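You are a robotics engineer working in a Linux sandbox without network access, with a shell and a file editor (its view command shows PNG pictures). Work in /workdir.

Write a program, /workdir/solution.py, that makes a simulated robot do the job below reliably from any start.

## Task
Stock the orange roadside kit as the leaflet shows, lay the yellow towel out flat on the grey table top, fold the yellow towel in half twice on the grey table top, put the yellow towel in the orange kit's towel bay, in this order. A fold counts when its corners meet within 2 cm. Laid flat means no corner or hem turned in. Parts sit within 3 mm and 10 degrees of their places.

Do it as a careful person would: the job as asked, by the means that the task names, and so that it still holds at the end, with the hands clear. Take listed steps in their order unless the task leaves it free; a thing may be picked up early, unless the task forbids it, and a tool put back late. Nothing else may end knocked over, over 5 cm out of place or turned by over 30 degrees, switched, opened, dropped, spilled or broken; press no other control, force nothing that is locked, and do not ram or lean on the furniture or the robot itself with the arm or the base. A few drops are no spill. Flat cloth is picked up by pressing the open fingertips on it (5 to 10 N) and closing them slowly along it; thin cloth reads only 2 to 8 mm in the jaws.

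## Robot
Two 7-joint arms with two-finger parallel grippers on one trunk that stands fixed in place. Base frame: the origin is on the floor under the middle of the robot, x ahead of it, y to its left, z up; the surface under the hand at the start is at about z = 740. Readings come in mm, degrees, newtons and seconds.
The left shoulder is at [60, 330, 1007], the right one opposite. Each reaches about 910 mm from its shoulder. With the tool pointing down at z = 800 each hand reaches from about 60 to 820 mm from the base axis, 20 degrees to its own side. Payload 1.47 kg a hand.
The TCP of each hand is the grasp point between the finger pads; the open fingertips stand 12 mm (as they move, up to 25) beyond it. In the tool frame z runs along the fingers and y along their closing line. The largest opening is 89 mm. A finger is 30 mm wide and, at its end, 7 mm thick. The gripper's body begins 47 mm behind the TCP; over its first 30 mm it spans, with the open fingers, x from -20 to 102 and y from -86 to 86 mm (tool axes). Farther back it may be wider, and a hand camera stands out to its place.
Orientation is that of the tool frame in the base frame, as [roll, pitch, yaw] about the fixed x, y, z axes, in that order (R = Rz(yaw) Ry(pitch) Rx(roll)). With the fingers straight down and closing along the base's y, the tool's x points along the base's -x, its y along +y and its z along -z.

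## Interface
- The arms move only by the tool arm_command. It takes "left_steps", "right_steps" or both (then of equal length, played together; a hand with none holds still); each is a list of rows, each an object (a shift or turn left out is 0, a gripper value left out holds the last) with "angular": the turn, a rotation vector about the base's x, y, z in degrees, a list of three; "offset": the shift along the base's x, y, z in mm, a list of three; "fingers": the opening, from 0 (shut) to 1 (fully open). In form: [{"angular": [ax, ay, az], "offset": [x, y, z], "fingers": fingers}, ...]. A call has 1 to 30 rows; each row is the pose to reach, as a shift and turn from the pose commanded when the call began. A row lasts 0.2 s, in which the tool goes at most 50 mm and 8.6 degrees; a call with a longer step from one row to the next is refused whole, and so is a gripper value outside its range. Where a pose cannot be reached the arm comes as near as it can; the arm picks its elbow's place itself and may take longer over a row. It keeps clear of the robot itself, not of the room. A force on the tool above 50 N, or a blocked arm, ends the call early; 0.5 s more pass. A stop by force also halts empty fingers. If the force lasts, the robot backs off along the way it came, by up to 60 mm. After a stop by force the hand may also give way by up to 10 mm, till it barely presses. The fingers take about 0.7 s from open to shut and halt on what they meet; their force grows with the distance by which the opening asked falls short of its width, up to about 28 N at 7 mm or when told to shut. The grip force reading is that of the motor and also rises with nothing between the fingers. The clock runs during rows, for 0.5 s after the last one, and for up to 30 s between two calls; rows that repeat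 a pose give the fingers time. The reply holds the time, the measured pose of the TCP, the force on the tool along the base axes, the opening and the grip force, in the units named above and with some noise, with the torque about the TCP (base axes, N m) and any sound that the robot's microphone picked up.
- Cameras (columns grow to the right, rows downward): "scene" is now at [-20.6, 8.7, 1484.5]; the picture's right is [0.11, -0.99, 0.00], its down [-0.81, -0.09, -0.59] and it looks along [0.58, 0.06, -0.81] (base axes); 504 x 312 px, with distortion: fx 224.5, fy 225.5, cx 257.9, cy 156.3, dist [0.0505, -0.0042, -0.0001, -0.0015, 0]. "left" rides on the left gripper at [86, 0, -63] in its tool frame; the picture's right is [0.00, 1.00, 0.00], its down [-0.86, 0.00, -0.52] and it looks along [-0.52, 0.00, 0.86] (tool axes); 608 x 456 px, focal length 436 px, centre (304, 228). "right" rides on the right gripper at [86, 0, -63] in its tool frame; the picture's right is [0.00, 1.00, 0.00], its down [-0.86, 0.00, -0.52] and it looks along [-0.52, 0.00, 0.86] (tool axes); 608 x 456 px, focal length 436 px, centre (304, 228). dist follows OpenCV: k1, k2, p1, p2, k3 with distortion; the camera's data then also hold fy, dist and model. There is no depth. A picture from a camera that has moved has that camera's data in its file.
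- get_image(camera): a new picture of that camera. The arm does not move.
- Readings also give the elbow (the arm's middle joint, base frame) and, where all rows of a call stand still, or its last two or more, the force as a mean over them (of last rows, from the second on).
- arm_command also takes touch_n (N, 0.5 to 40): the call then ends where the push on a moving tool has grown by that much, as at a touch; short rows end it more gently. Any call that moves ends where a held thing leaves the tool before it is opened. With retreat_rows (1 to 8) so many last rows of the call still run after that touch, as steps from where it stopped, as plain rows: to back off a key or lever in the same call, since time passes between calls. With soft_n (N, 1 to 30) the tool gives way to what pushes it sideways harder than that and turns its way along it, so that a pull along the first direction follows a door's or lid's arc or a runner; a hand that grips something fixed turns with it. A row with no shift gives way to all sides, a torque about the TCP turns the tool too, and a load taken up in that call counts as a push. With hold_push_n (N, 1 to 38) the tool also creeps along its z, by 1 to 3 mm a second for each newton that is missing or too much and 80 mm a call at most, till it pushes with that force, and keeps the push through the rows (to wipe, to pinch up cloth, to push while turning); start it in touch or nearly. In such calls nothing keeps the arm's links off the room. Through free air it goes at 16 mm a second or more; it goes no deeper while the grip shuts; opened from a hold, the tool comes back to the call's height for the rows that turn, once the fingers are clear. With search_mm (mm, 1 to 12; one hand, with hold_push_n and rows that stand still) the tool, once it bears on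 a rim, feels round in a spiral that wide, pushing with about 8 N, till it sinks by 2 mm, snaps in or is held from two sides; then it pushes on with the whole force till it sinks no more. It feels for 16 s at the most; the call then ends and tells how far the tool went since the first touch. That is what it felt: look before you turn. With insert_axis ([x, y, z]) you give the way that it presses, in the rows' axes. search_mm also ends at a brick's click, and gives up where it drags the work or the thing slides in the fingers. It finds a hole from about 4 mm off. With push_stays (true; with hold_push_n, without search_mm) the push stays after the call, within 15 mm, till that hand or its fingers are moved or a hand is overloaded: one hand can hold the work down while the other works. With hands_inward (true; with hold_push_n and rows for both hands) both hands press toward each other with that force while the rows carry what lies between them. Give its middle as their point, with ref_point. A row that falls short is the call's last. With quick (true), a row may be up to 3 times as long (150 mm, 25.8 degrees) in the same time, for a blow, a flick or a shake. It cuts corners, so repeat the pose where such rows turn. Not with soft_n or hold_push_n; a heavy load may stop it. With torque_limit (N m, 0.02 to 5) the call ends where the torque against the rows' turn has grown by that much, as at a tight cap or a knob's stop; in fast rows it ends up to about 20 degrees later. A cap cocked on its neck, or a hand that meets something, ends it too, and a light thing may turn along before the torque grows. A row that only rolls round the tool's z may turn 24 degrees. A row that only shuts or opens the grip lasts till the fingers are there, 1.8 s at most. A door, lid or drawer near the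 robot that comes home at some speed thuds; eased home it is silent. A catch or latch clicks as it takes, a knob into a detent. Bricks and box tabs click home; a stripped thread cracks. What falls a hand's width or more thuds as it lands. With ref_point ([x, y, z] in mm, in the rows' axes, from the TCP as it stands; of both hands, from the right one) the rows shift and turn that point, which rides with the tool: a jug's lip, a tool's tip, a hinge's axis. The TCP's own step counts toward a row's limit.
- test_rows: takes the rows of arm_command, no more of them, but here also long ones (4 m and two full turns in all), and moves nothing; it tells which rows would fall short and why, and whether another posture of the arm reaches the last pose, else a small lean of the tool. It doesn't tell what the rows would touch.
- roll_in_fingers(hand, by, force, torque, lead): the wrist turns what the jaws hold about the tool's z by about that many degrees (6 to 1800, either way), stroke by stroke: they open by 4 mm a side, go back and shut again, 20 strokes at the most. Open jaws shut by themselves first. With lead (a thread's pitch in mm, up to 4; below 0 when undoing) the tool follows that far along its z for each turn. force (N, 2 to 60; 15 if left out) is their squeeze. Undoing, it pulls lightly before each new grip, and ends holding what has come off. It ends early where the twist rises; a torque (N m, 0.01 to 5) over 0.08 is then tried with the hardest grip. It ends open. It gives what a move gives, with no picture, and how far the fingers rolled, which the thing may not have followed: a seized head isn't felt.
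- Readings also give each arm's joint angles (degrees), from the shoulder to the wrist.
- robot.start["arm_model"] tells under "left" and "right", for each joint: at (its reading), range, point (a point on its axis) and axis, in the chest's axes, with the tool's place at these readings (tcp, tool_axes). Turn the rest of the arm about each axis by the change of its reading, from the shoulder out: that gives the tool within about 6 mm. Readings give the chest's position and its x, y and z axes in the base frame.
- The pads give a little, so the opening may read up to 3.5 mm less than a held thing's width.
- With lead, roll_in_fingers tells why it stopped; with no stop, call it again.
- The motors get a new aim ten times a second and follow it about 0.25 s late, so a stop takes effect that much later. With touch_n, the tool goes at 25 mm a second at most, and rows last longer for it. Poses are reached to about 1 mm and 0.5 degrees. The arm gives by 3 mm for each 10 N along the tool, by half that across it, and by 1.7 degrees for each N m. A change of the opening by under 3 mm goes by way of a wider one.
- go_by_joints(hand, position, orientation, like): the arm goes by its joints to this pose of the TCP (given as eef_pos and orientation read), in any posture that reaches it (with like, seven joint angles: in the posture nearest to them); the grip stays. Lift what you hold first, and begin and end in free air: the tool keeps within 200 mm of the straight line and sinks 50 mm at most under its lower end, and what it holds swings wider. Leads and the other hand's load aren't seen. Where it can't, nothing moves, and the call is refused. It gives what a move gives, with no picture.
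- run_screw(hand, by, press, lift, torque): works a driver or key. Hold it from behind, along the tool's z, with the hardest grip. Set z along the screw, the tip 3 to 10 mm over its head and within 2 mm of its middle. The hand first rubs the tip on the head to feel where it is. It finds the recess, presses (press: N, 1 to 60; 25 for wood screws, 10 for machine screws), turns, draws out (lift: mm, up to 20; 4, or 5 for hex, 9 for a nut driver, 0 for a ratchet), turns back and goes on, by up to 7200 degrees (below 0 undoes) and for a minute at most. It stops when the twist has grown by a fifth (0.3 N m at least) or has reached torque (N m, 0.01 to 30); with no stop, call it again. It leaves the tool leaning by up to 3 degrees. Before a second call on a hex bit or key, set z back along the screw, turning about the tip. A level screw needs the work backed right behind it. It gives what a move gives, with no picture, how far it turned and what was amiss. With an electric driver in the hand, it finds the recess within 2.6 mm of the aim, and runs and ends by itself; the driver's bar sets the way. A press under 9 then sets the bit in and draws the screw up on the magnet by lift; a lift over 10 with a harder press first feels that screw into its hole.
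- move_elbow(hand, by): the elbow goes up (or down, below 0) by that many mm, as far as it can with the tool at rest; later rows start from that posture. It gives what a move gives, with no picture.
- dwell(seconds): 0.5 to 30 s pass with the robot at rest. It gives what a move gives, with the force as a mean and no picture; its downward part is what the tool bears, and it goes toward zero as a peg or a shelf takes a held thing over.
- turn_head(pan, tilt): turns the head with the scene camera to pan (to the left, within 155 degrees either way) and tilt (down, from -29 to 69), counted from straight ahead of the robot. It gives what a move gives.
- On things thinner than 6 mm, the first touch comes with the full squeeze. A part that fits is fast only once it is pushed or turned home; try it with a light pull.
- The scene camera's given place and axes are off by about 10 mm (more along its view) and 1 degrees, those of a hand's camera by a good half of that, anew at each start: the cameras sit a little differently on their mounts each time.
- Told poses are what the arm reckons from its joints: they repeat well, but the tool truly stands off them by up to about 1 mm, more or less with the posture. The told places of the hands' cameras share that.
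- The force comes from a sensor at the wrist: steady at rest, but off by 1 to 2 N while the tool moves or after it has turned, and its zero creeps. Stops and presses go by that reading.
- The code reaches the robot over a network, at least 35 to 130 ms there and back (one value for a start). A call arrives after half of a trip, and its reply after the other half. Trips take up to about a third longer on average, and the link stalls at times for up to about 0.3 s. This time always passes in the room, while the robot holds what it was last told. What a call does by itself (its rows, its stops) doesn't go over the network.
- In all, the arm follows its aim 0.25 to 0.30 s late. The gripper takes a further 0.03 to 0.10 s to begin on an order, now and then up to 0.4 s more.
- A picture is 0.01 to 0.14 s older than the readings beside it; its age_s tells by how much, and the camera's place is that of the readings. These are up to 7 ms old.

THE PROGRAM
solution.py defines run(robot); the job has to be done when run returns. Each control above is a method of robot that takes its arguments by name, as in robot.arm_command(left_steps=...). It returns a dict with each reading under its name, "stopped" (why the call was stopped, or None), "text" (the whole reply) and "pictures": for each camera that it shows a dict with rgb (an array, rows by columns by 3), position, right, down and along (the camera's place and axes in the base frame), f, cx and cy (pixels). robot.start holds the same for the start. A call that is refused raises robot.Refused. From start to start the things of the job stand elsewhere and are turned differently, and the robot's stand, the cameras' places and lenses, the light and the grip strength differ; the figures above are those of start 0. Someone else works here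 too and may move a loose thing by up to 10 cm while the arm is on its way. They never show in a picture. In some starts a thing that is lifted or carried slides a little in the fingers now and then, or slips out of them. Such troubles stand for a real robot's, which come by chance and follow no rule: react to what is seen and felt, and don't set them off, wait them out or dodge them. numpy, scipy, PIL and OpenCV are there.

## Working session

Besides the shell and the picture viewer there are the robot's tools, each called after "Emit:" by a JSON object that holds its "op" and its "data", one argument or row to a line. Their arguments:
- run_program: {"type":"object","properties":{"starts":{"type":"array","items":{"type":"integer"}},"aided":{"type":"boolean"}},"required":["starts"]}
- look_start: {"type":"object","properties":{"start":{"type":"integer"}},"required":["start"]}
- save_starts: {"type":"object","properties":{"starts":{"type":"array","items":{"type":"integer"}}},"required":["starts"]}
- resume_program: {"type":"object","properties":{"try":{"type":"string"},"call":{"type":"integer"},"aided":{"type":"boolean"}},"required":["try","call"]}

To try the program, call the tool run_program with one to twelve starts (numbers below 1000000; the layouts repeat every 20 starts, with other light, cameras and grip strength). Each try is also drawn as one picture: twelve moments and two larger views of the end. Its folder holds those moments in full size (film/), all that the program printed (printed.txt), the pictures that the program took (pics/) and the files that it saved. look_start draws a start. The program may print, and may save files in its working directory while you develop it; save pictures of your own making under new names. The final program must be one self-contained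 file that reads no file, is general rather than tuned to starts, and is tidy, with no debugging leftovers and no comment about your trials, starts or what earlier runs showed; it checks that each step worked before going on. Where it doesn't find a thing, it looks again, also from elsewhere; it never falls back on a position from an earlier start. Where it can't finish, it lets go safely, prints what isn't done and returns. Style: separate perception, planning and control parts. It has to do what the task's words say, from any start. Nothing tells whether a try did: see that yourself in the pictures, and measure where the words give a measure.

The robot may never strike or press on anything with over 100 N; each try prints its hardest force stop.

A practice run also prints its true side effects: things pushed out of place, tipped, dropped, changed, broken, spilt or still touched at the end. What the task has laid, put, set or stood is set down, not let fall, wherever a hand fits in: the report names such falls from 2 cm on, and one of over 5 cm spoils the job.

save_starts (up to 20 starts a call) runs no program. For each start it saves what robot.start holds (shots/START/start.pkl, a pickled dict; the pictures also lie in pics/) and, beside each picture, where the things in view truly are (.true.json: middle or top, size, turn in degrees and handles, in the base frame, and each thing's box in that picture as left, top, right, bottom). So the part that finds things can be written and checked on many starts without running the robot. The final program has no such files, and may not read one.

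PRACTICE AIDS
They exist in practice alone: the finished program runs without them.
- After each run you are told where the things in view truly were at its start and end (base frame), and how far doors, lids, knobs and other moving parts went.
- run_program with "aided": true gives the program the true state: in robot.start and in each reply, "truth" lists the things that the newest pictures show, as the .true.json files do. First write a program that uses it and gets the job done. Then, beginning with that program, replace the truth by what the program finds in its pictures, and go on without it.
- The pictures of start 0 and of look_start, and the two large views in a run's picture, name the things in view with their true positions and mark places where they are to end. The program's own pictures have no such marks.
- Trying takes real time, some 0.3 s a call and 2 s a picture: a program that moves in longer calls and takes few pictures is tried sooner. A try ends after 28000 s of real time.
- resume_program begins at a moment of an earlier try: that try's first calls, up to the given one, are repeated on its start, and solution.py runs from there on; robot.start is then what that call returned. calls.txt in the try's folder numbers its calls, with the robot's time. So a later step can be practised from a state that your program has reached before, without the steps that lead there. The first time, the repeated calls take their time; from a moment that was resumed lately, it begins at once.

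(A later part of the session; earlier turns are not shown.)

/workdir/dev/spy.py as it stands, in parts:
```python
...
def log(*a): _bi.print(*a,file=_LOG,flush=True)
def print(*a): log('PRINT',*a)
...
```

Emit:
{"op": "run_program", "data": {
  "starts": [141,143,145,147,151,152,155,158],
  "aided": true
}}

```text
start 141: the program ran to its end; ended at 1102 s after 621 calls; force stops 0; side effects: none; picture: runs/039_start141/film.png
truly, at the start (base frame, mm): green grease pot middle [578.0, -351.0, 767.0], turned -106.0 degrees; red tape roll middle [473.0, -478.0, 749.0], turned -105.0 degrees; spare wheel bearing middle [736.0, -181.0, 750.0], turned 29.0 degrees; yellow paste bottle middle [526.0, -158.0, 774.0], turned -83.0 degrees; gold wheel nut middle [679.0, -165.0, 755.0], turned -118.0 degrees; gold wheel nut middle [602.0, -467.0, 755.0], turned 33.0 degrees; gold wheel nut middle [432.0, -64.0, 755.0], turned -69.0 degrees; blue penlight middle [409.0, -297.0, 787.0], turned 34.0 degrees; yellow towel middle [516.0, 7.0, 756.0], its own corners [[595.0, 84.0, 741.0], [591.0, -76.0, 741.0], [500.0, -109.0, 741.0], [454.0, 24.0, 741.0]], 36% lying open; grey table top top [720.0, -5.0, 740.0], turned -90.0 degrees; orange kit's towel bay top [507.0, 305.0, 744.0], turned -90.0 degrees; spares board middle [529.0, -314.0, 744.0], turned -89.0 degrees; orange kit tray middle [572.0, 305.0, 750.0], turned -90.0 degrees
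truly, at the end (base frame, mm): green grease pot middle [701.0, 372.0, 762.0], turned -89.0 degrees; red tape roll middle [701.0, 306.0, 753.0], turned -27.0 degrees; spare wheel bearing middle [700.0, 240.0, 754.0], turned 110.0 degrees; yellow paste bottle middle [638.0, 387.0, 778.0], turned -92.0 degrees; gold wheel nut middle [638.0, 345.0, 759.0], turned -30.0 degrees; gold wheel nut middle [638.0, 305.0, 761.0], turned -92.0 degrees; blue penlight middle [639.0, 222.0, 782.0], turned 98.0 degrees; yellow towel middle [516.0, 7.0, 756.0], its own corners [[595.0, 84.0, 741.0], [591.0, -76.0, 741.0], [500.0, -109.0, 741.0], [454.0, 24.0, 741.0]], 36% lying open; grey table top top [720.0, -5.0, 740.0], turned -90.0 degrees; orange kit's towel bay top [507.0, 305.0, 744.0], turned -90.0 degrees; spares board middle [529.0, -314.0, 744.0], turned -89.0 degrees

start 143: the program ran to its end; ended at 1107 s after 600 calls; force stops 0; side effects: rk towel is still touched; picture: runs/039_start143/film.png
truly, at the start (base frame, mm): green grease pot middle [360.0, -131.0, 767.0], turned -153.0 degrees; red tape roll middle [735.0, -154.0, 749.0], turned 143.0 degrees; spare wheel bearing middle [548.0, -105.0, 755.0], turned -11.0 degrees; yellow paste bottle middle [380.0, -61.0, 774.0], turned -9.0 degrees; gold wheel nut middle [333.0, -30.0, 755.0], turned 85.0 degrees; gold wheel nut middle [669.0, -311.0, 755.0], turned -129.0 degrees; gold wheel nut middle [354.0, -320.0, 750.0], turned 3.0 degrees; blue penlight middle [458.0, -239.0, 787.0], turned 173.0 degrees; yellow towel middle [480.0, 109.0, 756.0], its own corners [[562.0, 193.0, 741.0], [574.0, 42.0, 741.0], [484.0, 6.0, 750.0], [382.0, 142.0, 741.0]], 37% lying open; grey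 table top top [620.0, 95.0, 740.0], turned -90.0 degrees; orange kit's towel bay top [407.0, 405.0, 744.0], turned -90.0 degrees; spares board middle [460.0, -205.0, 744.0], turned -90.0 degrees; orange kit tray middle [472.0, 405.0, 750.0], turned -90.0 degrees; roadside kit leaflet middle [818.0, 168.0, 873.0], turned -80.0 degrees
truly, at the end (base frame, mm): green grease pot middle [600.0, 471.0, 762.0], turned -90.0 degrees; red tape roll middle [600.0, 405.0, 753.0], turned -144.0 degrees; spare wheel bearing middle [601.0, 339.0, 754.0], turned 34.0 degrees; yellow paste bottle middle [538.0, 487.0, 778.0], turned -90.0 degrees; gold wheel nut middle [538.0, 446.0, 759.0], turned 150.0 degrees; gold wheel nut middle [538.0, 405.0, 759.0], turned 30.0 degrees; gold wheel nut middle [351.0, -171.0, 759.0], turned 124.0 degrees; blue penlight middle [538.0, 322.0, 782.0], turned -127.0 degrees; yellow towel middle [481.0, 67.0, 768.0], its own corners [[431.0, 120.0, 741.0], [504.0, 101.0, 800.0], [454.0, 127.0, 741.0], [423.0, 76.0, 741.0]], 22% lying open; grey table top top [620.0, 95.0, 740.0], turned -90.0 degrees; orange kit's towel bay top [407.0, 405.0, 744.0], turned -90.0 degrees; spares board middle [460.0, -205.0, 744.0], turned -90.0 degrees; roadside kit leaflet middle [818.0, 168.0, 873.0], turned -80.0 degrees; orange kit tray middle [472.0, 405.0, 750.0], turned -90.0 degrees

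start 145: the program ran to its end; ended at 1035 s after 643 calls; force stops 0; side effects: none; picture: runs/039_start145/film.png
truly, at the start (base frame, mm): green grease pot middle [397.0, -115.0, 767.0], turned 21.0 degrees; red tape roll middle [497.0, -63.0, 757.0], turned -146.0 degrees; spare wheel bearing middle [264.0, 55.0, 750.0], turned 27.0 degrees; yellow paste bottle middle [618.0, 74.0, 774.0], turned 30.0 degrees; gold wheel nut middle [597.0, -225.0, 750.0], turned -100.0 degrees; gold wheel nut middle [584.0, -294.0, 755.0], turned -58.0 degrees; gold wheel nut middle [305.0, -207.0, 764.0], turned -139.0 degrees; blue penlight middle [349.0, -17.0, 778.0], turned -103.0 degrees; yellow towel middle [359.0, 169.0, 755.0], its own corners [[401.0, 273.0, 741.0], [469.0, 135.0, 741.0], [397.0, 80.0, 741.0], [286.0, 141.0, 741.0]], 38% lying open; grey table top top [570.0, 145.0, 740.0], turned -90.0 degrees; orange kit's towel bay top [357.0, 455.0, 744.0], turned -90.0 degrees; spares board middle [410.0, -155.0, 744.0], turned -90.0 degrees; orange kit tray middle [422.0, 455.0, 750.0], turned -90.0 degrees; roadside kit leaflet middle [785.0, 76.0, 873.0], turned -83.0 degrees
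truly, at the end (base frame, mm): green grease pot middle [549.0, 522.0, 762.0], turned -91.0 degrees; red tape roll middle [550.0, 455.0, 753.0], turned -135.0 degrees; spare wheel bearing middle [551.0, 390.0, 754.0], turned 160.0 degrees; yellow paste bottle middle [618.0, 74.0, 774.0], turned 30.0 degrees; gold wheel nut middle [489.0, 413.0, 759.0], turned 151.0 degrees; gold wheel nut middle [488.0, 455.0, 759.0], turned 91.0 degrees; gold wheel nut middle [488.0, 495.0, 759.0], turned -30.0 degrees; blue penlight middle [487.0, 372.0, 782.0], turned -52.0 degrees; yellow towel middle [434.0, -7.0, 758.0], its own corners [[361.0, -8.0, 756.0], [428.0, -88.0, 750.0], [457.0, -59.0, 742.0], [330.0, -12.0, 754.0]], 24% lying open; grey table top top [570.0, 145.0, 740.0], turned -90.0 degrees; orange kit's towel bay top [357.0, 455.0, 744.0], turned -90.0 degrees; orange kit tray middle [422.0, 455.0, 750.0], turned -90.0 degrees

start 147: the program ran to its end; ended at 1060 s after 606 calls; force stops 0; side effects: none; picture: runs/039_start147/film.png
truly, at the start (base frame, mm): green grease pot middle [681.0, -303.0, 758.0], turned 155.0 degrees; red tape roll middle [255.0, -162.0, 755.0], turned -179.0 degrees; spare wheel bearing middle [270.0, -37.0, 750.0], turned 64.0 degrees; yellow paste bottle middle [397.0, -273.0, 783.0], turned -135.0 degrees; gold wheel nut middle [348.0, -263.0, 764.0], turned 139.0 degrees; gold wheel nut middle [302.0, -368.0, 755.0], turned -156.0 degrees; gold wheel nut middle [410.0, -125.0, 755.0], turned 91.0 degrees; blue penlight middle [227.0, -268.0, 778.0], turned -131.0 degrees; yellow towel middle [427.0, 68.0, 755.0], its own corners [[470.0, 178.0, 741.0], [535.0, 40.0, 741.0], [467.0, -21.0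, 741.0], [351.0, 41.0, 741.0]], 36% lying open; grey table top top [570.0, 45.0, 740.0], turned -90.0 degrees; orange kit's towel bay top [357.0, 355.0, 744.0], turned -90.0 degrees; spares board middle [410.0, -255.0, 744.0], turned -90.0 degrees; orange kit tray middle [422.0, 355.0, 750.0], turned -90.0 degrees; roadside kit leaflet middle [738.0, -8.0, 873.0], turned -110.0 degrees
truly, at the end (base frame, mm): green grease pot middle [549.0, 420.0, 762.0], turned -90.0 degrees; red tape roll middle [550.0, 354.0, 753.0], turned -177.0 degrees; spare wheel bearing middle [549.0, 288.0, 754.0], turned 137.0 degrees; yellow paste bottle middle [487.0, 436.0, 778.0], turned -94.0 degrees; gold wheel nut middle [487.0, 394.0, 759.0], turned -150.0 degrees; gold wheel nut middle [488.0, 312.0, 759.0], turned -89.0 degrees; gold wheel nut middle [488.0, 354.0, 759.0], turned -149.0 degrees; blue penlight middle [488.0, 271.0, 782.0], turned -71.0 degrees; yellow towel middle [350.0, 346.0, 748.0], its own corners [[284.0, 273.0, 747.0], [285.0, 273.0, 749.0], [279.0, 278.0, 745.0], [284.0, 273.0, 746.0]], 26% lying open; grey table top top [570.0, 45.0, 740.0], turned -90.0 degrees; orange kit's towel bay top [356.0, 353.0, 744.0], turned -90.0 degrees; orange kit tray middle [421.0, 353.0, 750.0], turned -90.0 degrees; spares board middle [410.0, -255.0, 744.0], turned -90.0 degrees

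start 151: the program ran to its end; ended at 1106 s after 648 calls; force stops 0; side effects: rk towel is still touched; picture: runs/039_start151/film.png
truly, at the start (base frame, mm): green grease pot middle [728.0, -222.0, 758.0], turned -143.0 degrees; red tape roll middle [525.0, -259.0, 758.0], turned 175.0 degrees; spare wheel bearing middle [372.0, -404.0, 750.0], turned -124.0 degrees; yellow paste bottle middle [527.0, -357.0, 752.0], turned -175.0 degrees; gold wheel nut middle [577.0, -397.0, 755.0], turned -158.0 degrees; gold wheel nut middle [566.0, -156.0, 764.0], turned 19.0 degrees; gold wheel nut middle [526.0, -174.0, 764.0], turned 87.0 degrees; blue penlight middle [444.0, -119.0, 778.0], turned 112.0 degrees; yellow towel middle [589.0, -6.0, 754.0], its own corners [[638.0, 92.0, 741.0], [696.0, -49.0, 741.0], [629.0, -96.0, 749.0], [512.0, -25.0, 741.0]], 39% lying open; grey table top top [670.0, 45.0, 740.0], turned -90.0 degrees; orange kit's towel bay top [457.0, 355.0, 744.0], turned -90.0 degrees; spares board middle [531.0, -237.0, 744.0], turned -85.0 degrees; orange kit tray middle [522.0, 355.0, 750.0], turned -90.0 degrees
truly, at the end (base frame, mm): green grease pot middle [650.0, 420.0, 762.0], turned -90.0 degrees; red tape roll middle [649.0, 354.0, 753.0], turned -123.0 degrees; spare wheel bearing middle [650.0, 290.0, 754.0], turned -39.0 degrees; yellow paste bottle middle [589.0, 436.0, 778.0], turned -89.0 degrees; gold wheel nut middle [588.0, 312.0, 759.0], turned 90.0 degrees; gold wheel nut middle [588.0, 395.0, 759.0], turned 29.0 degrees; gold wheel nut middle [588.0, 354.0, 759.0], turned -150.0 degrees; blue penlight middle [587.0, 271.0, 782.0], turned 157.0 degrees; yellow towel middle [430.0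, 102.0, 748.0], its own corners [[352.0, -77.0, 741.0], [436.0, 117.0, 767.0], [559.0, 219.0, 741.0], [357.0, 177.0, 741.0]], 42% lying open; grey table top top [670.0, 45.0, 740.0], turned -90.0 degrees; orange kit's towel bay top [457.0, 355.0, 744.0], turned -90.0 degrees; orange kit tray middle [522.0, 355.0, 750.0], turned -90.0 degrees; roadside kit leaflet middle [874.0, 142.0, 873.0], turned -98.0 degrees; spares board middle [531.0, -237.0, 744.0], turned -85.0 degrees

start 152: the program ran to its end; ended at 1102 s after 596 calls; force stops 0; side effects: none; picture: runs/039_start152/film.png
truly, at the start (base frame, mm): green grease pot middle [751.0, -209.0, 758.0], turned -3.0 degrees; red tape roll middle [413.0, -391.0, 757.0], turned -178.0 degrees; spare wheel bearing middle [321.0, -131.0, 750.0], turned -147.0 degrees; yellow paste bottle middle [486.0, -438.0, 774.0], turned 33.0 degrees; gold wheel nut middle [567.0, -169.0, 755.0], turned 152.0 degrees; gold wheel nut middle [646.0, -406.0, 755.0], turned 134.0 degrees; gold wheel nut middle [266.0, -248.0, 750.0], turned 92.0 degrees; blue penlight middle [344.0, -327.0, 787.0], turned -12.0 degrees; yellow towel middle [474.0, 57.0, 756.0], its own corners [[542.0, 142.0, 741.0], [553.0, -10.0, 741.0], [453.0, -64.0, 741.0], [408.0, 129.0, 741.0]], 34% lying open; grey table top top [620.0, -5.0, 740.0], turned -90.0 degrees; orange kit's towel bay top [407.0, 305.0, 744.0], turned -90.0 degrees; orange kit tray middle [472.0, 305.0, 750.0], turned -90.0 degrees; spares board middle [452.0, -303.0, 744.0], turned -91.0 degrees; roadside kit leaflet middle [807.0, 82.0, 873.0], turned -81.0 degrees
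truly, at the end (base frame, mm): green grease pot middle [600.0, 372.0, 762.0], turned -91.0 degrees; red tape roll middle [600.0, 305.0, 753.0], turned -32.0 degrees; spare wheel bearing middle [601.0, 240.0, 754.0], turned -87.0 degrees; yellow paste bottle middle [537.0, 388.0, 778.0], turned -87.0 degrees; gold wheel nut middle [538.0, 345.0, 759.0], turned -150.0 degrees; gold wheel nut middle [539.0, 304.0, 759.0], turned 91.0 degrees; gold wheel nut middle [538.0, 263.0, 759.0], turned -89.0 degrees; blue penlight middle [538.0, 223.0, 782.0], turned 68.0 degrees; yellow towel middle [442.0, -13.0, 743.0], its own corners [[375.0, -154.0, 743.0], [374.0, -148.0, 741.0], [374.0, 127.0, 741.0], [373.0, 125.0, 746.0]], 49% lying open; grey table top top [620.0, -5.0, 740.0], turned -90.0 degrees; orange kit's towel bay top [407.0, 305.0, 744.0], turned -90.0 degrees; spares board middle [452.0, -303.0, 744.0], turned -91.0 degrees; orange kit tray middle [472.0, 305.0, 750.0], turned -90.0 degrees; roadside kit leaflet middle [807.0, 82.0, 873.0], turned -81.0 degrees

start 155: the program ran to its end; ended at 1101 s after 603 calls; force stops 0; side effects: none; picture: runs/039_start155/film.png
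truly, at the start (base frame, mm): green grease pot middle [728.0, -286.0, 758.0], turned 99.0 degrees; red tape roll middle [436.0, -338.0, 758.0], turned 113.0 degrees; spare wheel bearing middle [600.0, -206.0, 750.0], turned -63.0 degrees; yellow paste bottle middle [257.0, -499.0, 774.0], turned -3.0 degrees; gold wheel nut middle [327.0, -320.0, 764.0], turned 64.0 degrees; gold wheel nut middle [317.0, -477.0, 755.0], turned 76.0 degrees; gold wheel nut middle [218.0, -292.0, 750.0], turned 104.0 degrees; blue penlight middle [432.0, -247.0, 787.0], turned -47.0 degrees; yellow towel middle [436.0, -56.0, 754.0], its own corners [[478.0, 52.0, 741.0], [542.0, -93.0, 741.0], [471.0, -147.0, 741.0], [361.0, -81.0, 741.0]], 37% lying open; grey table top top [570.0, -55.0, 740.0], turned -90.0 degrees; orange kit's towel bay top [357.0, 255.0, 744.0], turned -90.0 degrees; spares board middle [397.0, -319.0, 744.0], turned -97.0 degrees; orange kit tray middle [422.0, 255.0, 750.0], turned -90.0 degrees; roadside kit leaflet middle [762.0, -8.0, 873.0], turned -93.0 degrees
truly, at the end (base frame, mm): green grease pot middle [550.0, 321.0, 762.0], turned -90.0 degrees; red tape roll middle [549.0, 255.0, 753.0], turned -144.0 degrees; spare wheel bearing middle [551.0, 189.0, 754.0], turned 8.0 degrees; yellow paste bottle middle [488.0, 336.0, 778.0], turned -93.0 degrees; gold wheel nut middle [487.0, 295.0, 759.0], turned 150.0 degrees; gold wheel nut middle [488.0, 254.0, 759.0], turned 150.0 degrees; gold wheel nut middle [302.0, 45.0, 750.0], turned -32.0 degrees; blue penlight middle [489.0, 172.0, 782.0], turned -2.0 degrees; yellow towel middle [374.0, -282.0, 760.0], its own corners [[334.0, -233.0, 750.0], [534.0, -234.0, 747.0], [394.0, -196.0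, 741.0], [276.0, -290.0, 750.0]], 44% lying open; grey table top top [570.0, -55.0, 740.0], turned -90.0 degrees; orange kit's towel bay top [357.0, 255.0, 744.0], turned -90.0 degrees; orange kit tray middle [422.0, 255.0, 750.0], turned -90.0 degrees; spares board middle [397.0, -319.0, 744.0], turned -97.0 degrees; roadside kit leaflet middle [762.0, -8.0, 873.0], turned -93.0 degrees

start 158: the program ran to its end; ended at 1102 s after 607 calls; force stops 0; side effects: none; picture: runs/039_start158/film.png
truly, at the start (base frame, mm): green grease pot middle [408.0, -102.0, 763.0], turned 2.0 degrees; red tape roll middle [271.0, -23.0, 749.0], turned -107.0 degrees; spare wheel bearing middle [705.0, -180.0, 750.0], turned 50.0 degrees; yellow paste bottle middle [478.0, -357.0, 774.0], turned 47.0 degrees; gold wheel nut middle [553.0, -259.0, 764.0], turned -60.0 degrees; gold wheel nut middle [423.0, -253.0, 764.0], turned -66.0 degrees; gold wheel nut middle [529.0, -57.0, 755.0], turned -156.0 degrees; blue penlight middle [358.0, -403.0, 778.0], turned 85.0 degrees; yellow towel middle [456.0, 123.0, 755.0], its own corners [[540.0, 189.0, 741.0], [539.0, 41.0, 741.0], [416.0, 9.0, 741.0], [394.0, 132.0, 741.0]], 37% lying open; grey table top top [570.0, 95.0, 740.0], turned -90.0 degrees; orange kit's towel bay top [357.0, 405.0, 744.0], turned -90.0 degrees; spares board middle [410.0, -205.0, 744.0], turned -90.0 degrees; orange kit tray middle [422.0, 405.0, 750.0], turned -90.0 degrees; roadside kit leaflet middle [746.0, 156.0, 873.0], turned -91.0 degrees
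truly, at the end (base frame, mm): green grease pot middle [550.0, 472.0, 762.0], turned -90.0 degrees; red tape roll middle [549.0, 405.0, 753.0], turned -34.0 degrees; spare wheel bearing middle [550.0, 339.0, 754.0], turned 128.0 degrees; yellow paste bottle middle [487.0, 488.0, 778.0], turned -89.0 degrees; gold wheel nut middle [487.0, 446.0, 759.0], turned 90.0 degrees; gold wheel nut middle [488.0, 405.0, 759.0], turned 90.0 degrees; gold wheel nut middle [487.0, 360.0, 761.0], turned 26.0 degrees; blue penlight middle [488.0, 321.0, 782.0], turned -171.0 degrees; yellow towel middle [369.0, 125.0, 744.0], its own corners [[297.0, 56.0, 744.0], [298.0, 57.0, 742.0], [297.0, 58.0, 741.0], [318.0, 85.0, 741.0]], 27% lying open; grey table top top [570.0, 95.0, 740.0], turned -90.0 degrees; orange kit's towel bay top [357.0, 405.0, 744.0], turned -90.0 degrees; orange kit tray middle [422.0, 405.0, 750.0], turned -90.0 degrees; roadside kit leaflet middle [746.0, 156.0, 873.0], turned -91.0 degrees; spares board middle [410.0, -205.0, 744.0], turned -90.0 degrees
```

```bash
cd /workdir; cat > dev/pl.py <<'E'
"pl.py RUNDIR [from to] : compact log; without range only the marks"
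import sys,re
L=open(f'/workdir/runs/{sys.argv[1]}/log.txt').read().splitlines(); a,b=map(int,sys.argv[2:4]) if len(sys.argv)>3 else (0,0); n=0; t=0; o=[]
for l in L:
    m=re.match(r'  # (\d+)',l)
    if m: n=int(m[1])
    q=re.match(r'  # \d+ \w\w\w ([\d.]+) (\d+)',l)
    if q: t=round(float(q[1])); rt=q[2]
    if b:
        if a<=n<=b: print(re.sub(r' M\[.*?\]| o\[.*?\]|TOWEL.*','',l)[:230])
    elif l.startswith('MOVE'): w=l.split(); o.append(f"{w[1][0].upper()}:{(w[3] if w[3][0]!='[' else w[2])[:3]}{'' if 'FINAL' in l else '~'}#{n}")
    elif re.match(r'>+ (survey|spread|fold|stow|move_aside|wipe|relay|draw_out)',l): o.append(f"{l.split()[1]}#{n}"+(f"@{t}" if l[1]==' ' else ''))
    elif l.startswith('PRINT'): o.append(f'[#{n} {l[6:].replace("Setback: ","")}]')
    elif 'BAD' in l: o.append(f'BAD#{n}')
    elif 'searc' in l: o.append(f'search#{n}')
    elif 'STOP' in l and 'touch' not in l.split('STOP')[1] or 'reach' in l and m or 'REFUSED' in l: o.append(f'<#{n} {l.split("STOP")[-1][-110:]}>')
if not b: print(sys.argv[1][-8:],*o,f'END {t}s real {rt}')
E
for s in 141 143 145 147 151 152 155 158; do python3 dev/pl.py 039_start$s; echo; done
```

```text
start141 survey#0@0 R:bea~#43 <#51 ht hand): the force on the tool changed by as much as was asked; the commanded pose now lies on the row's lin > L:bea#61 <#75 t hand): the force on the tool changed by as much as was asked; the commanded pose now lies on the row's line > R:rol~#87 <#95 ht hand): the force on the tool changed by as much as was asked; the commanded pose now lies on the row's lin > L:rol#106 <#111 t hand): the force on the tool changed by as much as was asked; the commanded pose now lies on the row's line > [#113 the fingers met something beside the tape roll.] survey#115@229 L:rol#154 <#165 t hand): the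 force on the tool changed by as much as was asked; the commanded pose now lies on the row's line > R:pot~#177 <#185 ht hand): the force on the tool changed by as much as was asked; the commanded pose now lies on the row's lin > L:pot#195 <#209 ft hand): the force on the tool changed by as much as was asked; the commanded pose now lies on the row's lin > R:nut~#221 <#229 ht hand): the force on the tool changed by as much as was asked; the commanded pose now lies on the row's lin > L:nut#243 <#254 t hand): the force on the tool changed by as much as was asked; the commanded pose now lies on the row's line > R:nut~#266 <#274 ht hand): the force on the tool changed by as much as was asked; the commanded pose now lies on the row's lin > L:nut#287 <#298 t hand): the force on the tool changed by as much as was asked; the commanded pose now lies on the row's line > L:bot#308 <#319 ft hand): the force on the tool changed by as much as was asked; the commanded pose now lies on the row's lin > R:pen~#331 <#339 ht hand): the force on the tool changed by as much as was asked; the commanded pose now lies on the row's lin > L:pen#352 <#363 ft hand): the force on the tool changed by as much as was asked; the commanded pose now lies on the row's lin > survey#367@708 L:nut~#410 <#419 t hand): the force on the tool changed by as much as was asked; the commanded pose now lies on the row's line > L:nut#427 <#437 t hand): the force on the tool changed by as much as was asked; the commanded pose now lies on the row's line > survey#441@827 [#481 a part does not sit in its hole.] survey#483@893 L:nut~#524 <#532 t hand): the force on the tool changed by as much as was asked; the commanded pose now lies on the row's line > L:nut#540 <#550 t hand): the force on the tool changed by as much as was asked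; the commanded pose now lies on the row's line > [#554 the wheel nut does not sit in its hole.] survey#556@1018 [#595 the wheel nut is no longer where it was seen.] survey#597@1081 [#621 TIMEUP] END 1102s real 1675

start143 survey#0@0 R:bea~#43 [#54 the bearing is not in the fingers.] survey#56@98 L:bea#99 <#109 t hand): the force on the tool changed by as much as was asked; the commanded pose now lies on the row's line > R:rol~#121 <#129 ht hand): the force on the tool changed by as much as was asked; the commanded pose now lies on the row's lin > L:rol#139 <#150 t hand): the force on the tool changed by as much as was asked; the commanded pose now lies on the row's line > L:pot#160 <#171 ft hand): the force on the tool changed by as much as was asked; the commanded pose now lies on the row's lin > L:nut#181 <#192 t hand): the force on the tool changed by as much as was asked; the commanded pose now lies on the row's line > R:nut~#204 <#212 ht hand): the force on the tool changed by as much as was asked; the commanded pose now lies on the row's lin > L:nut#222 <#236 t hand): the force on the tool changed by as much as was asked; the commanded pose now lies on the row's line > L:bot#246 <#260 ft hand): the force on the tool changed by as much as was asked; the commanded pose now lies on the row's lin > L:pen#270 <#281 ft hand): the force on the tool changed by as much as was asked; the commanded pose now lies on the row's lin > R:nut~#293 <#303 ht hand): the force on the tool changed by as much as was asked; the commanded pose now lies on the row's lin > R:nut~#311 <#319 ht hand): the force on the tool changed by as much as was asked; the commanded pose now lies on the row's lin > R:nut~#327 <#335 ht hand): the force on the tool changed by as much as was asked; the commanded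 pose now lies on the row's lin > R:nut~#343 <#351 ht hand): the force on the tool changed by as much as was asked; the commanded pose now lies on the row's lin > R:nut~#359 <#367 ht hand): the force on the tool changed by as much as was asked; the commanded pose now lies on the row's lin > R:nut~#375 <#383 ht hand): the force on the tool changed by as much as was asked; the commanded pose now lies on the row's lin > survey#385@718 R:nut~#426 <#434 ht hand): the force on the tool changed by as much as was asked; the commanded pose now lies on the row's lin > R:nut~#442 <#450 ht hand): the force on the tool changed by as much as was asked; the commanded pose now lies on the row's lin > R:nut~#458 <#466 ht hand): the force on the tool changed by as much as was asked; the commanded pose now lies on the row's lin > R:nut~#474 <#482 ht hand): the force on the tool changed by as much as was asked; the commanded pose now lies on the row's lin > R:nut~#490 <#498 ht hand): the force on the tool changed by as much as was asked; the commanded pose now lies on the row's lin > R:nut~#506 <#514 ht hand): the force on the tool changed by as much as was asked; the commanded pose now lies on the row's lin > move_aside#516@956 [#541 no wheel nut is in sight and within reach.] survey#543@1012 move_aside#578@1042 [#600 TIMEUP] END 1107s real 1672

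start145 survey#0@0 L:bea#48 <#60 t hand): the force on the tool changed by as much as was asked; the commanded pose now lies on the row's line > R:rol~#78 <#86 ht hand): the force on the tool changed by as much as was asked; the commanded pose now lies on the row's lin > L:rol#99 <#109 t hand): the force on the tool changed by as much as was asked; the commanded pose now lies on the row's line > L:pot#120 <#132 t hand): the force on the tool changed by as much as was asked; the commanded pose now lies on the row's line > L:nut#142 <#156 t hand): the force on the tool changed by as much as was asked; the commanded pose now lies on the row's line > R:nut~#168 <#176 ht hand): the force on the tool changed by as much as was asked; the commanded pose now lies on the row's lin > L:nut#187 <#197 t hand): the force on the tool changed by as much as was asked; the commanded pose now lies on the row's line > L:pen#207 <#217 t hand): the force on the tool changed by as much as was asked; the commanded pose now lies on the row's line > search#218 R:nut~#230 <#240  stopped in row 9 (right hand): the held thing left the tool; the commanded pose is now the measured one > [#242 the wheel nut has slipped out of the fingers.] survey#244@460 R:nut~#289 <#300 ht hand): the force on the tool changed by as much as was asked; the commanded pose now lies on the row's lin > L:nut#311 <#321 t hand): the force on the tool changed by as much as was asked; the commanded pose now lies on the row's line > survey#325@588 move_aside#361@617 [#387 no paste bottle is in sight and within reach.] survey#389@681 move_aside#424@711 [#452 no paste bottle is in sight and within reach.] survey#454@776 move_aside#486@798 [#510 no paste bottle is in sight and within reach.] survey#512@856 move_aside#547@882 [#578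 no paste bottle is in sight and within reach.] survey#580@946 move_aside#614@972 [#641 no paste bottle is in sight and within reach.] [#643 Not done: stock the kit, lay the towel out flat, fold the towel twice, put the towel in its bay.] END 1035s real 2221

start147 survey#0@0 L:bea#43 <#53 t hand): the force on the tool changed by as much as was asked; the commanded pose now lies on the row's line > search#54 <#55  stopped in row 3 (left hand): the held thing left the tool; the commanded pose is now the measured one > [#58 the bearing does not go into its hole.] survey#60@99 R:rol~#99 <#110 ht hand): the force on the tool changed by as much as was asked; the commanded pose now lies on the row's lin > L:rol#120 <#128 t hand): the force on the tool changed by as much as was asked; the commanded pose now lies on the row's line > [#130 the fingers met something beside the tape roll.] survey#133@209 L:rol#177 <#188 t hand): the force on the tool changed by as much as was asked; the commanded pose now lies on the row's line > R:pot~#200 <#209 ht hand): the force on the tool changed by as much as was asked; the commanded pose now lies on the row's lin > L:pot#219 <#233 t hand): the force on the tool changed by as much as was asked; the commanded pose now lies on the row's line > L:nut#246 <#257 t hand): the force on the tool changed by as much as was asked; the commanded pose now lies on the row's line > search#258 L:nut#268 <#282 t hand): the force on the tool changed by as much as was asked; the commanded pose now lies on the row's line > R:nut~#294 <#302 ht hand): the force on the tool changed by as much as was asked; the commanded pose now lies on the row's lin > L:nut#318 <#332 t hand): the force on the tool changed by as much as was asked; the commanded pose now lies on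 the row's line > R:bot~#344 <#352 ht hand): the force on the tool changed by as much as was asked; the commanded pose now lies on the row's lin > L:bot#366 <#377 ft hand): the force on the tool changed by as much as was asked; the commanded pose now lies on the row's lin > L:pen#404 <#418 t hand): the force on the tool changed by as much as was asked; the commanded pose now lies on the row's line > survey#422@757 spread#458@789 draw_out:right#461 relay:True#487 <#499 ft hand): the force on the tool changed by as much as was asked; the commanded pose now lies on the row's lin > relay:False#512 <#525 ht hand): the force on the tool changed by as much as was asked; the commanded pose now lies on the row's lin > fold:1#538@939 fold:2#561@984 <#580 : the arm was blocked (arm near the other arm); the commanded pose is now the measured one {'stops so far': 1}> stow#587@1034 [#606 The job is done.] END 1060s real 2119

start151 survey#0@0 R:bea~#43 [#54 the bearing is not in the fingers.] survey#56@90 R:bea~#99 <#107 ht hand): the force on the tool changed by as much as was asked; the commanded pose now lies on the row's lin > L:bea#117 <#127 t hand): the force on the tool changed by as much as was asked; the commanded pose now lies on the row's line > search#128 R:rol~#140 <#148 ht hand): the force on the tool changed by as much as was asked; the commanded pose now lies on the row's lin > L:rol#159 <#169 t hand): the force on the tool changed by as much as was asked; the commanded pose now lies on the row's line > R:pot~#181 <#189 ht hand): the force on the tool changed by as much as was asked; the commanded pose now lies on the row's lin > L:pot#199 <#209 ft hand): the force on the tool changed by as much as was asked; the commanded pose now lies on the row's lin > L:nut#219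 <#230 t hand): the force on the tool changed by as much as was asked; the commanded pose now lies on the row's line > L:nut#240 <#251 t hand): the force on the tool changed by as much as was asked; the commanded pose now lies on the row's line > R:nut~#263 <#272 ht hand): the force on the tool changed by as much as was asked; the commanded pose now lies on the row's lin > L:nut#282 <#292 t hand): the force on the tool changed by as much as was asked; the commanded pose now lies on the row's line > L:pen#302 <#312 ft hand): the force on the tool changed by as much as was asked; the commanded pose now lies on the row's lin > R:bot~#324 <#334 ht hand): the force on the tool changed by as much as was asked; the commanded pose now lies on the row's lin > L:bot#345 <#358 ft hand): the force on the tool changed by as much as was asked; the commanded pose now lies on the row's lin > survey#362@646 L:nut~#403 <#412 t hand): the force on the tool changed by as much as was asked; the commanded pose now lies on the row's line > L:nut#420 <#433 t hand): the force on the tool changed by as much as was asked; the commanded pose now lies on the row's line > survey#437@755 spread#473@790 draw_out:right#476 relay:True#503 <#519 ght hand): the force on the tool changed by as much as was asked; the commanded pose now lies on the row's li > relay:False#534 <#550 ht hand): the force on the tool changed by as much as was asked; the commanded pose now lies on the row's lin > relay:False#563 <#576 t hand): the force on the tool changed by as much as was asked; the commanded pose now lies on the row's line > draw_out:left#590 relay:False#611 <#624 ht hand): the force on the tool changed by as much as was asked; the commanded pose now lies on the row's lin > relay:False#638 [#648 TIMEUP] END 1106s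 real 2372

start152 survey#0@0 L:bea#43 <#57 t hand): the force on the tool changed by as much as was asked; the commanded pose now lies on the row's line > R:rol~#69 <#78 ht hand): the force on the tool changed by as much as was asked; the commanded pose now lies on the row's lin > L:rol#89 <#100 t hand): the force on the tool changed by as much as was asked; the commanded pose now lies on the row's line > R:pot~#112 <#120 ht hand): the force on the tool changed by as much as was asked; the commanded pose now lies on the row's lin > L:pot#130 <#144 ft hand): the force on the tool changed by as much as was asked; the commanded pose now lies on the row's lin > R:nut~#159 <#170 ht hand): the force on the tool changed by as much as was asked; the commanded pose now lies on the row's lin > L:nut#183 <#194 t hand): the force on the tool changed by as much as was asked; the commanded pose now lies on the row's line > R:nut~#206 <#214 ht hand): the force on the tool changed by as much as was asked; the commanded pose now lies on the row's lin > L:nut#225 <#239 t hand): the force on the tool changed by as much as was asked; the commanded pose now lies on the row's line > R:bot~#254 <#262 ht hand): the force on the tool changed by as much as was asked; the commanded pose now lies on the row's lin > L:bot#273 <#284 ft hand): the force on the tool changed by as much as was asked; the commanded pose now lies on the row's lin > R:pen~#296 <#304 ht hand): the force on the tool changed by as much as was asked; the commanded pose now lies on the row's lin > L:pen#314 <#327 t hand): the force on the tool changed by as much as was asked; the commanded pose now lies on the row's line > search#328 R:nut~#340 <#348 ht hand): the force on the tool changed by as much as was asked; the commanded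 pose now lies on the row's lin > R:nut~#359 <#367 ht hand): the force on the tool changed by as much as was asked; the commanded pose now lies on the row's lin > L:nut#379 <#390 t hand): the force on the tool changed by as much as was asked; the commanded pose now lies on the row's line > [#394 the wheel nut does not sit in its hole.] survey#396@765 spread#428@789 draw_out:right#431 relay:True#454 <#467 ht hand): the force on the tool changed by as much as was asked; the commanded pose now lies on the row's lin > relay:False#480 <#492 ht hand): the force on the tool changed by as much as was asked; the commanded pose now lies on the row's lin > fold:1#505@941 fold:2#524@978 BAD#537 BAD#567 [#582 a pinch has rumpled the towel.] survey#584@1090 [#596 TIMEUP] END 1102s real 2129

start155 survey#0@0 R:bea~#43 <#54 ht hand): the force on the tool changed by as much as was asked; the commanded pose now lies on the row's lin > L:bea#64 <#74 t hand): the force on the tool changed by as much as was asked; the commanded pose now lies on the row's line > R:rol~#86 <#95 ht hand): the force on the tool changed by as much as was asked; the commanded pose now lies on the row's lin > L:rol#106 <#116 t hand): the force on the tool changed by as much as was asked; the commanded pose now lies on the row's line > R:pot~#128 <#137 ht hand): the force on the tool changed by as much as was asked; the commanded pose now lies on the row's lin > L:pot#150 <#160 ft hand): the force on the tool changed by as much as was asked; the commanded pose now lies on the row's lin > R:nut~#172 <#180 ht hand): the force on the tool changed by as much as was asked; the commanded pose now lies on the row's lin > L:nut#191 <#201 t hand): the force on the tool changed by as much as was asked; the commanded pose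 now lies on the row's line > R:nut~#213 <#223 ht hand): the force on the tool changed by as much as was asked; the commanded pose now lies on the row's lin > L:nut#236 <#246 t hand): the force on the tool changed by as much as was asked; the commanded pose now lies on the row's line > L:pen#256 <#266 ft hand): the force on the tool changed by as much as was asked; the commanded pose now lies on the row's lin > R:nut~#278 <#286 ht hand): the force on the tool changed by as much as was asked; the commanded pose now lies on the row's lin > R:nut~#294 <#302 ht hand): the force on the tool changed by as much as was asked; the commanded pose now lies on the row's lin > R:nut~#310 <#318 ht hand): the force on the tool changed by as much as was asked; the commanded pose now lies on the row's lin > R:nut~#326 <#334 ht hand): the force on the tool changed by as much as was asked; the commanded pose now lies on the row's lin > R:nut~#342 <#350 ht hand): the force on the tool changed by as much as was asked; the commanded pose now lies on the row's lin > R:nut~#358 <#366 ht hand): the force on the tool changed by as much as was asked; the commanded pose now lies on the row's lin > survey#368@693 R:nut~#410 <#418 ht hand): the force on the tool changed by as much as was asked; the commanded pose now lies on the row's lin > R:nut~#426 <#434 ht hand): the force on the tool changed by as much as was asked; the commanded pose now lies on the row's lin > R:nut~#442 <#450 ht hand): the force on the tool changed by as much as was asked; the commanded pose now lies on the row's lin > R:nut~#458 <#466 ht hand): the force on the tool changed by as much as was asked; the commanded pose now lies on the row's lin > R:nut~#474 <#482 ht hand): the force on the tool changed by as much as was asked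; the commanded pose now lies on the row's lin > R:nut~#490 <#498 ht hand): the force on the tool changed by as much as was asked; the commanded pose now lies on the row's lin > move_aside#500@926 [#527 no wheel nut is in sight and within reach.] survey#529@984 R:bot~#569 <#578 ht hand): the force on the tool changed by as much as was asked; the commanded pose now lies on the row's lin > L:bot#588 <#602 ft hand): the force on the tool changed by as much as was asked; the commanded pose now lies on the row's lin > [#603 TIMEUP] END 1101s real 1686

start158 survey#0@0 R:bea~#48 <#56 ht hand): the force on the tool changed by as much as was asked; the commanded pose now lies on the row's lin > L:bea#69 <#83 t hand): the force on the tool changed by as much as was asked; the commanded pose now lies on the row's line > search#84 L:rol#100 <#114 t hand): the force on the tool changed by as much as was asked; the commanded pose now lies on the row's line > search#115 R:pot~#130 <#138 ht hand): the force on the tool changed by as much as was asked; the commanded pose now lies on the row's lin > L:pot#149 <#160 ft hand): the force on the tool changed by as much as was asked; the commanded pose now lies on the row's lin > R:nut~#172 <#180 ht hand): the force on the tool changed by as much as was asked; the commanded pose now lies on the row's lin > L:nut#193 <#207 t hand): the force on the tool changed by as much as was asked; the commanded pose now lies on the row's line > L:nut#217 <#231 t hand): the force on the tool changed by as much as was asked; the commanded pose now lies on the row's line > L:nut#241 <#254 t hand): the force on the tool changed by as much as was asked; the commanded pose now lies on the row's line > [#258 the wheel nut does not sit in its hole.] survey#260@504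 L:nut~#299 <#309 t hand): the force on the tool changed by as much as was asked; the commanded pose now lies on the row's line > L:nut#317 <#330 t hand): the force on the tool changed by as much as was asked; the commanded pose now lies on the row's line > R:bot~#342 <#350 ht hand): the force on the tool changed by as much as was asked; the commanded pose now lies on the row's lin > L:bot#360 <#374 ft hand): the force on the tool changed by as much as was asked; the commanded pose now lies on the row's lin > R:pen~#386 <#394 ht hand): the force on the tool changed by as much as was asked; the commanded pose now lies on the row's lin > L:pen#407 <#418 t hand): the force on the tool changed by as much as was asked; the commanded pose now lies on the row's line > search#419 survey#423@786 spread#457@814 draw_out:right#460 relay:True#484 <#500 ht hand): the force on the tool changed by as much as was asked; the commanded pose now lies on the row's lin > relay:False#514 <#526 t hand): the force on the tool changed by as much as was asked; the commanded pose now lies on the row's line > fold:1#540@968 fold:2#561@1010 BAD#572 [#607 TIMEUP] END 1102s real 2187
```

```bash
cd /workdir && sed -i "s/'touch' not in l.split('STOP')\[1\]/'by as much' not in l/; s/| o\\\\\[.\*?\\\\\]|TOWEL.\*'/| o\\\\[.*?\\\\]| j\\\\[.*?\\\\]|TOWEL.*| stopped in row| \\\\(\\\\w+ hand\\\\): the force on the tool changed.*'/" dev/pl.py; grep -n "re.sub" dev/pl.py; python3 dev/pl.py 039_start141 86 114; echo; python3 dev/pl.py 039_start147 117 131
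```

```text
10:        if a<=n<=b: print(re.sub(r' M\[.*?\]| o\[.*?\]| j\[.*?\]|TOWEL.*| stopped in row| \(\w+ hand\): the force on the tool changed.*','',l)[:230])
  # 86 arm 174.3 287 r p[464.4,-489.0,865.4] F[0.4,0.4,-0.2] w88.8  
  # 87 get_image right 
< inspect:right @ 87 tape roll [ 472.  -478.7  749.2] t0 h0 s0.71 spinNone TRUE e[-1.  -0.7  0.2] t0 y-105.0
MOVE right tape roll [ 472.  -478.7  770.3] y-15 l0 r5 -> [ 432.5 -195.9  770.7] y20 l0 r0 
> pick
  # 88 arm 177.7 292 r p[472.2,-478.7,865.4] F[0.1,-0.2,0.0] w88.8  
  # 89 get_image right 
THERE True tape roll 1 0.0 0.74 [-0.1  0.5  0.1]  TRUE e[-1.  -0.7  0.2] t0 y-105.0
  # 90 arm 179.2 295 r p[472.1,-478.6,865.3] F[0.1,-0.4,0.0] w66.0  
  # 91 arm 180.4 296 r p[472.1,-478.3,794.1] F[0.2,-0.3,0.1] w66.0  
  # 92 arm 182.0 298 r p[472.2,-478.6,770.4] F[0.2,0.2,0.5] w66.0 touch=5.0  
  # 93 arm 184.0 300 r p[471.8,-478.5,770.2] F[0.2,0.1,0.4] w46.0  
< pick @ 93 
> set_down
  # 94 arm 190.3 308 r p[432.0,-195.6,780.3] F[0.0,0.1,-0.2] w46.0  
>> feel_down:right:12
  # 95 arm 192.2 310 r p[432.5,-195.5,770.3] F[0.1,-0.3,0.2] w46.0 touch=2.5 STOP 7
<< feel_down:right:12 @ 95 -0.4
< set_down @ 95 
  # 96 arm 193.6 312 r p[432.4,-196.0,770.2] F[-0.2,-0.1,0.1] w66.0  
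  # 97 arm 195.4 314 r p[432.2,-195.8,864.7] F[-0.1,-0.5,0.0] w66.0  
  # 98 arm 196.6 315 r p[433.0,-195.9,930.3] F[0.7,-0.5,0.4] w66.0  
  # 99 arm 199.1 317 r p[381.4,-519.4,1039.4] F[-0.1,-0.1,0.1] w66.0  
> inspect:left
  # 100 arm 203.8 321 l p[414.9,-82.4,900.0] F[-0.9,-0.2,-0.1] w88.8  
  # 101 arm 205.2 323 l p[421.1,-200.0,868.6] F[-1.2,-0.4,-0.4] w88.8  
  # 102 get_image left 
  # 103 arm 208.9 327 l p[440.5,-206.4,865.8] F[-0.1,-0.2,0.2] w88.8  
  # 104 get_image left 
  # 105 arm 213.3 331 l p[440.7,-186.8,864.1] F[-0.2,0.0,0.1] w88.8  
  # 106 get_image left 
< inspect:left @ 106 tape roll [ 433.5 -195.   750.1] t0 h0 s0.72 spinNone TRUE e[0.5 0.  1.1] t0 y-70.0
MOVE left tape roll [ 433.5 -195.   771.3] y-60 l0 r-5 -> [700.5 305.4 778.7] y0 l0 r2 FINAL
> pick
  # 107 arm 216.7 335 l p[434.1,-196.2,864.5] F[-0.2,-0.1,0.0] w88.8  
  # 108 get_image left 
THERE True tape roll 1 0.0 0.74 [ 0.  -0.2  0.2]  TRUE e[0.5 0.  1.1] t0 y-70.0
  # 109 arm 217.9 337 l p[434.1,-196.2,864.6] F[-0.1,-0.2,0.1] w66.0  
  # 110 arm 219.2 338 l p[433.9,-195.9,795.2] F[-0.2,-0.1,0.4] w66.0  
  # 111 arm 221.0 340 l p[434.1,-196.7,778.6] F[-0.1,0.0,0.1] w66.0 touch=5.0 STOP 5
< pick TROUBLE the fingers met something beside the tape roll
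  # 112 arm 222.4 342 l p[434.0,-195.4,778.7] F[-0.2,0.4,0.5] w66.0  
  # 113 arm 224.1 343 l p[433.8,-196.0,864.8] F[0.1,0.0,-0.2] w66.0  
PRINT Setback: the fingers met something beside the tape roll.
> put_down
< put_down @ 113 
  # 114 arm 225.7 344 l p[433.7,-196.1,928.9] F[-0.3,-0.2,-0.1] w66.0  

  # 117 arm 181.6 271 l p[312.9,-134.8,864.3] F[0.0,0.0,0.3] w88.8  
  # 118 get_image left 
  # 119 arm 185.2 275 l p[294.7,-126.4,863.8] F[-0.7,0.2,0.5] w88.8  
  # 120 get_image left 
< inspect:left @ 120 tape roll [ 306.5 -121.2  750.2] t0 h0 s0.69 spinNone TRUE e[-0.5  1.8  1.2] t0 y121.0
MOVE left tape roll [ 306.5 -121.2  771.4] y-60 l0 r1 -> [547.8 355.3 778.7] y0 l0 r-3 FINAL
> pick
  # 121 arm 187.0 278 l p[294.6,-126.9,929.5] F[-1.0,0.2,0.2] w88.8  
  # 122 arm 189.9 280 l p[380.2,519.7,1039.2] F[-0.3,-0.4,0.3] w88.8  
  # 123 go_ 193.3 283 l p[379.9,520.2,1040.4] F[-0.4,-0.1,-0.2] w88.8  
  # 124 arm 197.5 288 l p[306.7,-121.8,870.0] F[-0.3,0.2,0.4] w88.4  
  # 125 get_image left 
THERE True tape roll 1 0.0 0.74 [ 1.5 -0.3  2. ]  TRUE e[-0.5  1.8  1.2] t0 y121.0
  # 126 arm 198.8 290 l p[306.8,-121.4,870.0] F[-0.4,0.3,0.6] w65.5  
  # 127 arm 200.0 291 l p[306.3,-121.5,795.3] F[-0.1,0.1,0.3] w65.5  
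  # 128 arm 201.7 293 l p[306.8,-121.4,777.7] F[-0.2,-0.4,0.8] w65.5 touch=5.0 STOP 5
< pick TROUBLE the fingers met something beside the tape roll
  # 129 arm 203.1 294 l p[306.8,-120.9,777.6] F[0.2,-0.3,0.5] w65.9  
  # 130 arm 204.7 296 l p[306.4,-121.2,865.0] F[-0.1,0.0,-0.1] w65.9  
PRINT Setback: the fingers met something beside the tape roll.
> put_down
< put_down @ 130 
  # 131 arm 205.6 297 l p[307.1,-120.3,929.2] F[0.4,0.0,-0.2] w65.9  
```

```bash
cd /workdir && grep -n "tape roll" runs/039_start141/log.txt | cut -c1-170 | sed -n 9,18p; grep -n "tape roll" runs/039_start147/log.txt | cut -c1-170 | sed -n 10,20p; grep "# 111 " runs/039_start141/log.txt;  grep -A3 "^111" runs/039_start141/calls.txt | cut -c1-400; python3 dev/pl.py 039_start141 154 160;python3 dev/pl.py 039_start147 177 183
```

```text
167:PRINT Setback: the fingers met something beside the tape roll.
217:   S tape roll [ 455.1 -175.3  748.9] t0 h0 s0.77 spinNone
228:< inspect:left @ 154 tape roll [ 456.  -175.5  749.7] t0 h0 s0.72 spinNone TRUE e[ 0.  -0.5  0.7] t0 y-72.0
229:MOVE left tape roll [ 456.  -175.5  770.9] y-45 l0 r7 -> [700.6 305.3 778.7] y0 l0 r2 FINAL
233:THERE True tape roll 1 0.0 0.77 [ 0.3 -0.1  0.6]  TRUE e[ 0.  -0.5  0.7] t0 y-72.0
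252:THERE True tape roll 1 11.0 0.81 [2.8 0.4 4.8]  TRUE e[-0.4 -0.7  0.5] t0 y-27.0
590:THERE True tape roll 4 11.0 0.59 [0.9 0.3 1.6] 
705:THERE True tape roll 4 11.0 0.58 [0.9 0.3 1.9] 
760:THERE True tape roll 4 11.0 0.59 [1.  0.4 2. ] 
871:THERE True tape roll 4 11.0 0.59 [0.9 0.3 2. ] 
198:PRINT Setback: the fingers met something beside the tape roll.
251:   S tape roll [ 335.  -132.2  750.6] t0 h0 s0.67 spinNone
266:< inspect:left @ 177 tape roll [ 334.8 -128.8  750.6] t0 h0 s0.73 spinNone TRUE e[-0.2  1.2  1.6] t0 y123.0
267:MOVE left tape roll [ 334.8 -128.8  771.8] y-60 l0 r-1 -> [547.8 355.3 778.7] y0 l0 r-3 FINAL
271:THERE True tape roll 1 0.0 0.75 [ 0.9 -0.   0.3]  TRUE e[-0.2  1.2  1.6] t0 y123.0
290:THERE True tape roll 1 11.0 0.75 [4.6 0.9 6.5]  TRUE e[-2.2  0.3  0.5] t0 y-177.0
663:THERE True tape roll 4 11.0 0.59 [1.  0.9 2.2] 
  # 111 arm 221.0 340 l p[434.1,-196.7,778.6] F[-0.1,0.0,0.1] w66.0 M[0.01,-0.01,0.0] o[-179.9,-0.1,-60.0] j[42,48,16,79,-15,54,3] touch=5.0 STOP stopped in row 5 (left hand): the force on the tool changed by as much as was asked; the commanded pose now lies on the row's line 
111 221.0 s arm_command
112 222.4 s arm_command
113 224.1 s arm_command
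114 225.7 s arm_command
  # 154 get_image left 
< inspect:left @ 154 tape roll [ 456.  -175.5  749.7] t0 h0 s0.72 spinNone TRUE e[ 0.  -0.5  0.7] t0 y-72.0
MOVE left tape roll [ 456.  -175.5  770.9] y-45 l0 r7 -> [700.6 305.3 778.7] y0 l0 r2 FINAL
> pick
  # 155 arm 298.6 462 l p[455.9,-175.7,865.6] F[0.1,0.0,-0.3] w88.8  
  # 156 get_image left 
THERE True tape roll 1 0.0 0.77 [ 0.3 -0.1  0.6]  TRUE e[ 0.  -0.5  0.7] t0 y-72.0
  # 157 arm 299.8 464 l p[455.8,-174.9,865.4] F[0.1,-0.2,-0.3] w66.0  
  # 158 arm 301.1 465 l p[455.7,-175.6,795.2] F[-0.2,-0.2,-0.2] w66.0  
  # 159 arm 302.7 467 l p[455.7,-175.2,771.3] F[0.1,0.1,-0.1] w66.0 touch=5.0  
  # 160 arm 304.7 469 l p[455.6,-175.2,771.4] F[0.0,0.1,0.1] w46.0  
< pick @ 160 
> insert
  # 177 get_image left 
< inspect:left @ 177 tape roll [ 334.8 -128.8  750.6] t0 h0 s0.73 spinNone TRUE e[-0.2  1.2  1.6] t0 y123.0
MOVE left tape roll [ 334.8 -128.8  771.8] y-60 l0 r-1 -> [547.8 355.3 778.7] y0 l0 r-3 FINAL
> pick
  # 178 arm 275.4 389 l p[334.8,-128.9,865.9] F[-0.1,0.1,-0.3] w88.8  
  # 179 get_image left 
THERE True tape roll 1 0.0 0.75 [ 0.9 -0.   0.3]  TRUE e[-0.2  1.2  1.6] t0 y123.0
  # 180 arm 276.7 392 l p[334.8,-128.9,865.9] F[0.1,-0.3,-0.1] w65.9  
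  # 181 arm 277.9 393 l p[334.7,-128.9,795.8] F[0.5,0.0,0.1] w65.9  
  # 182 arm 279.5 394 l p[334.5,-128.9,771.9] F[0.1,-0.1,0.2] w65.9 touch=5.0  
  # 183 arm 281.4 397 l p[334.4,-128.6,771.7] F[-0.2,-0.3,0.0] w46.0  
< pick @ 183 
> insert
```

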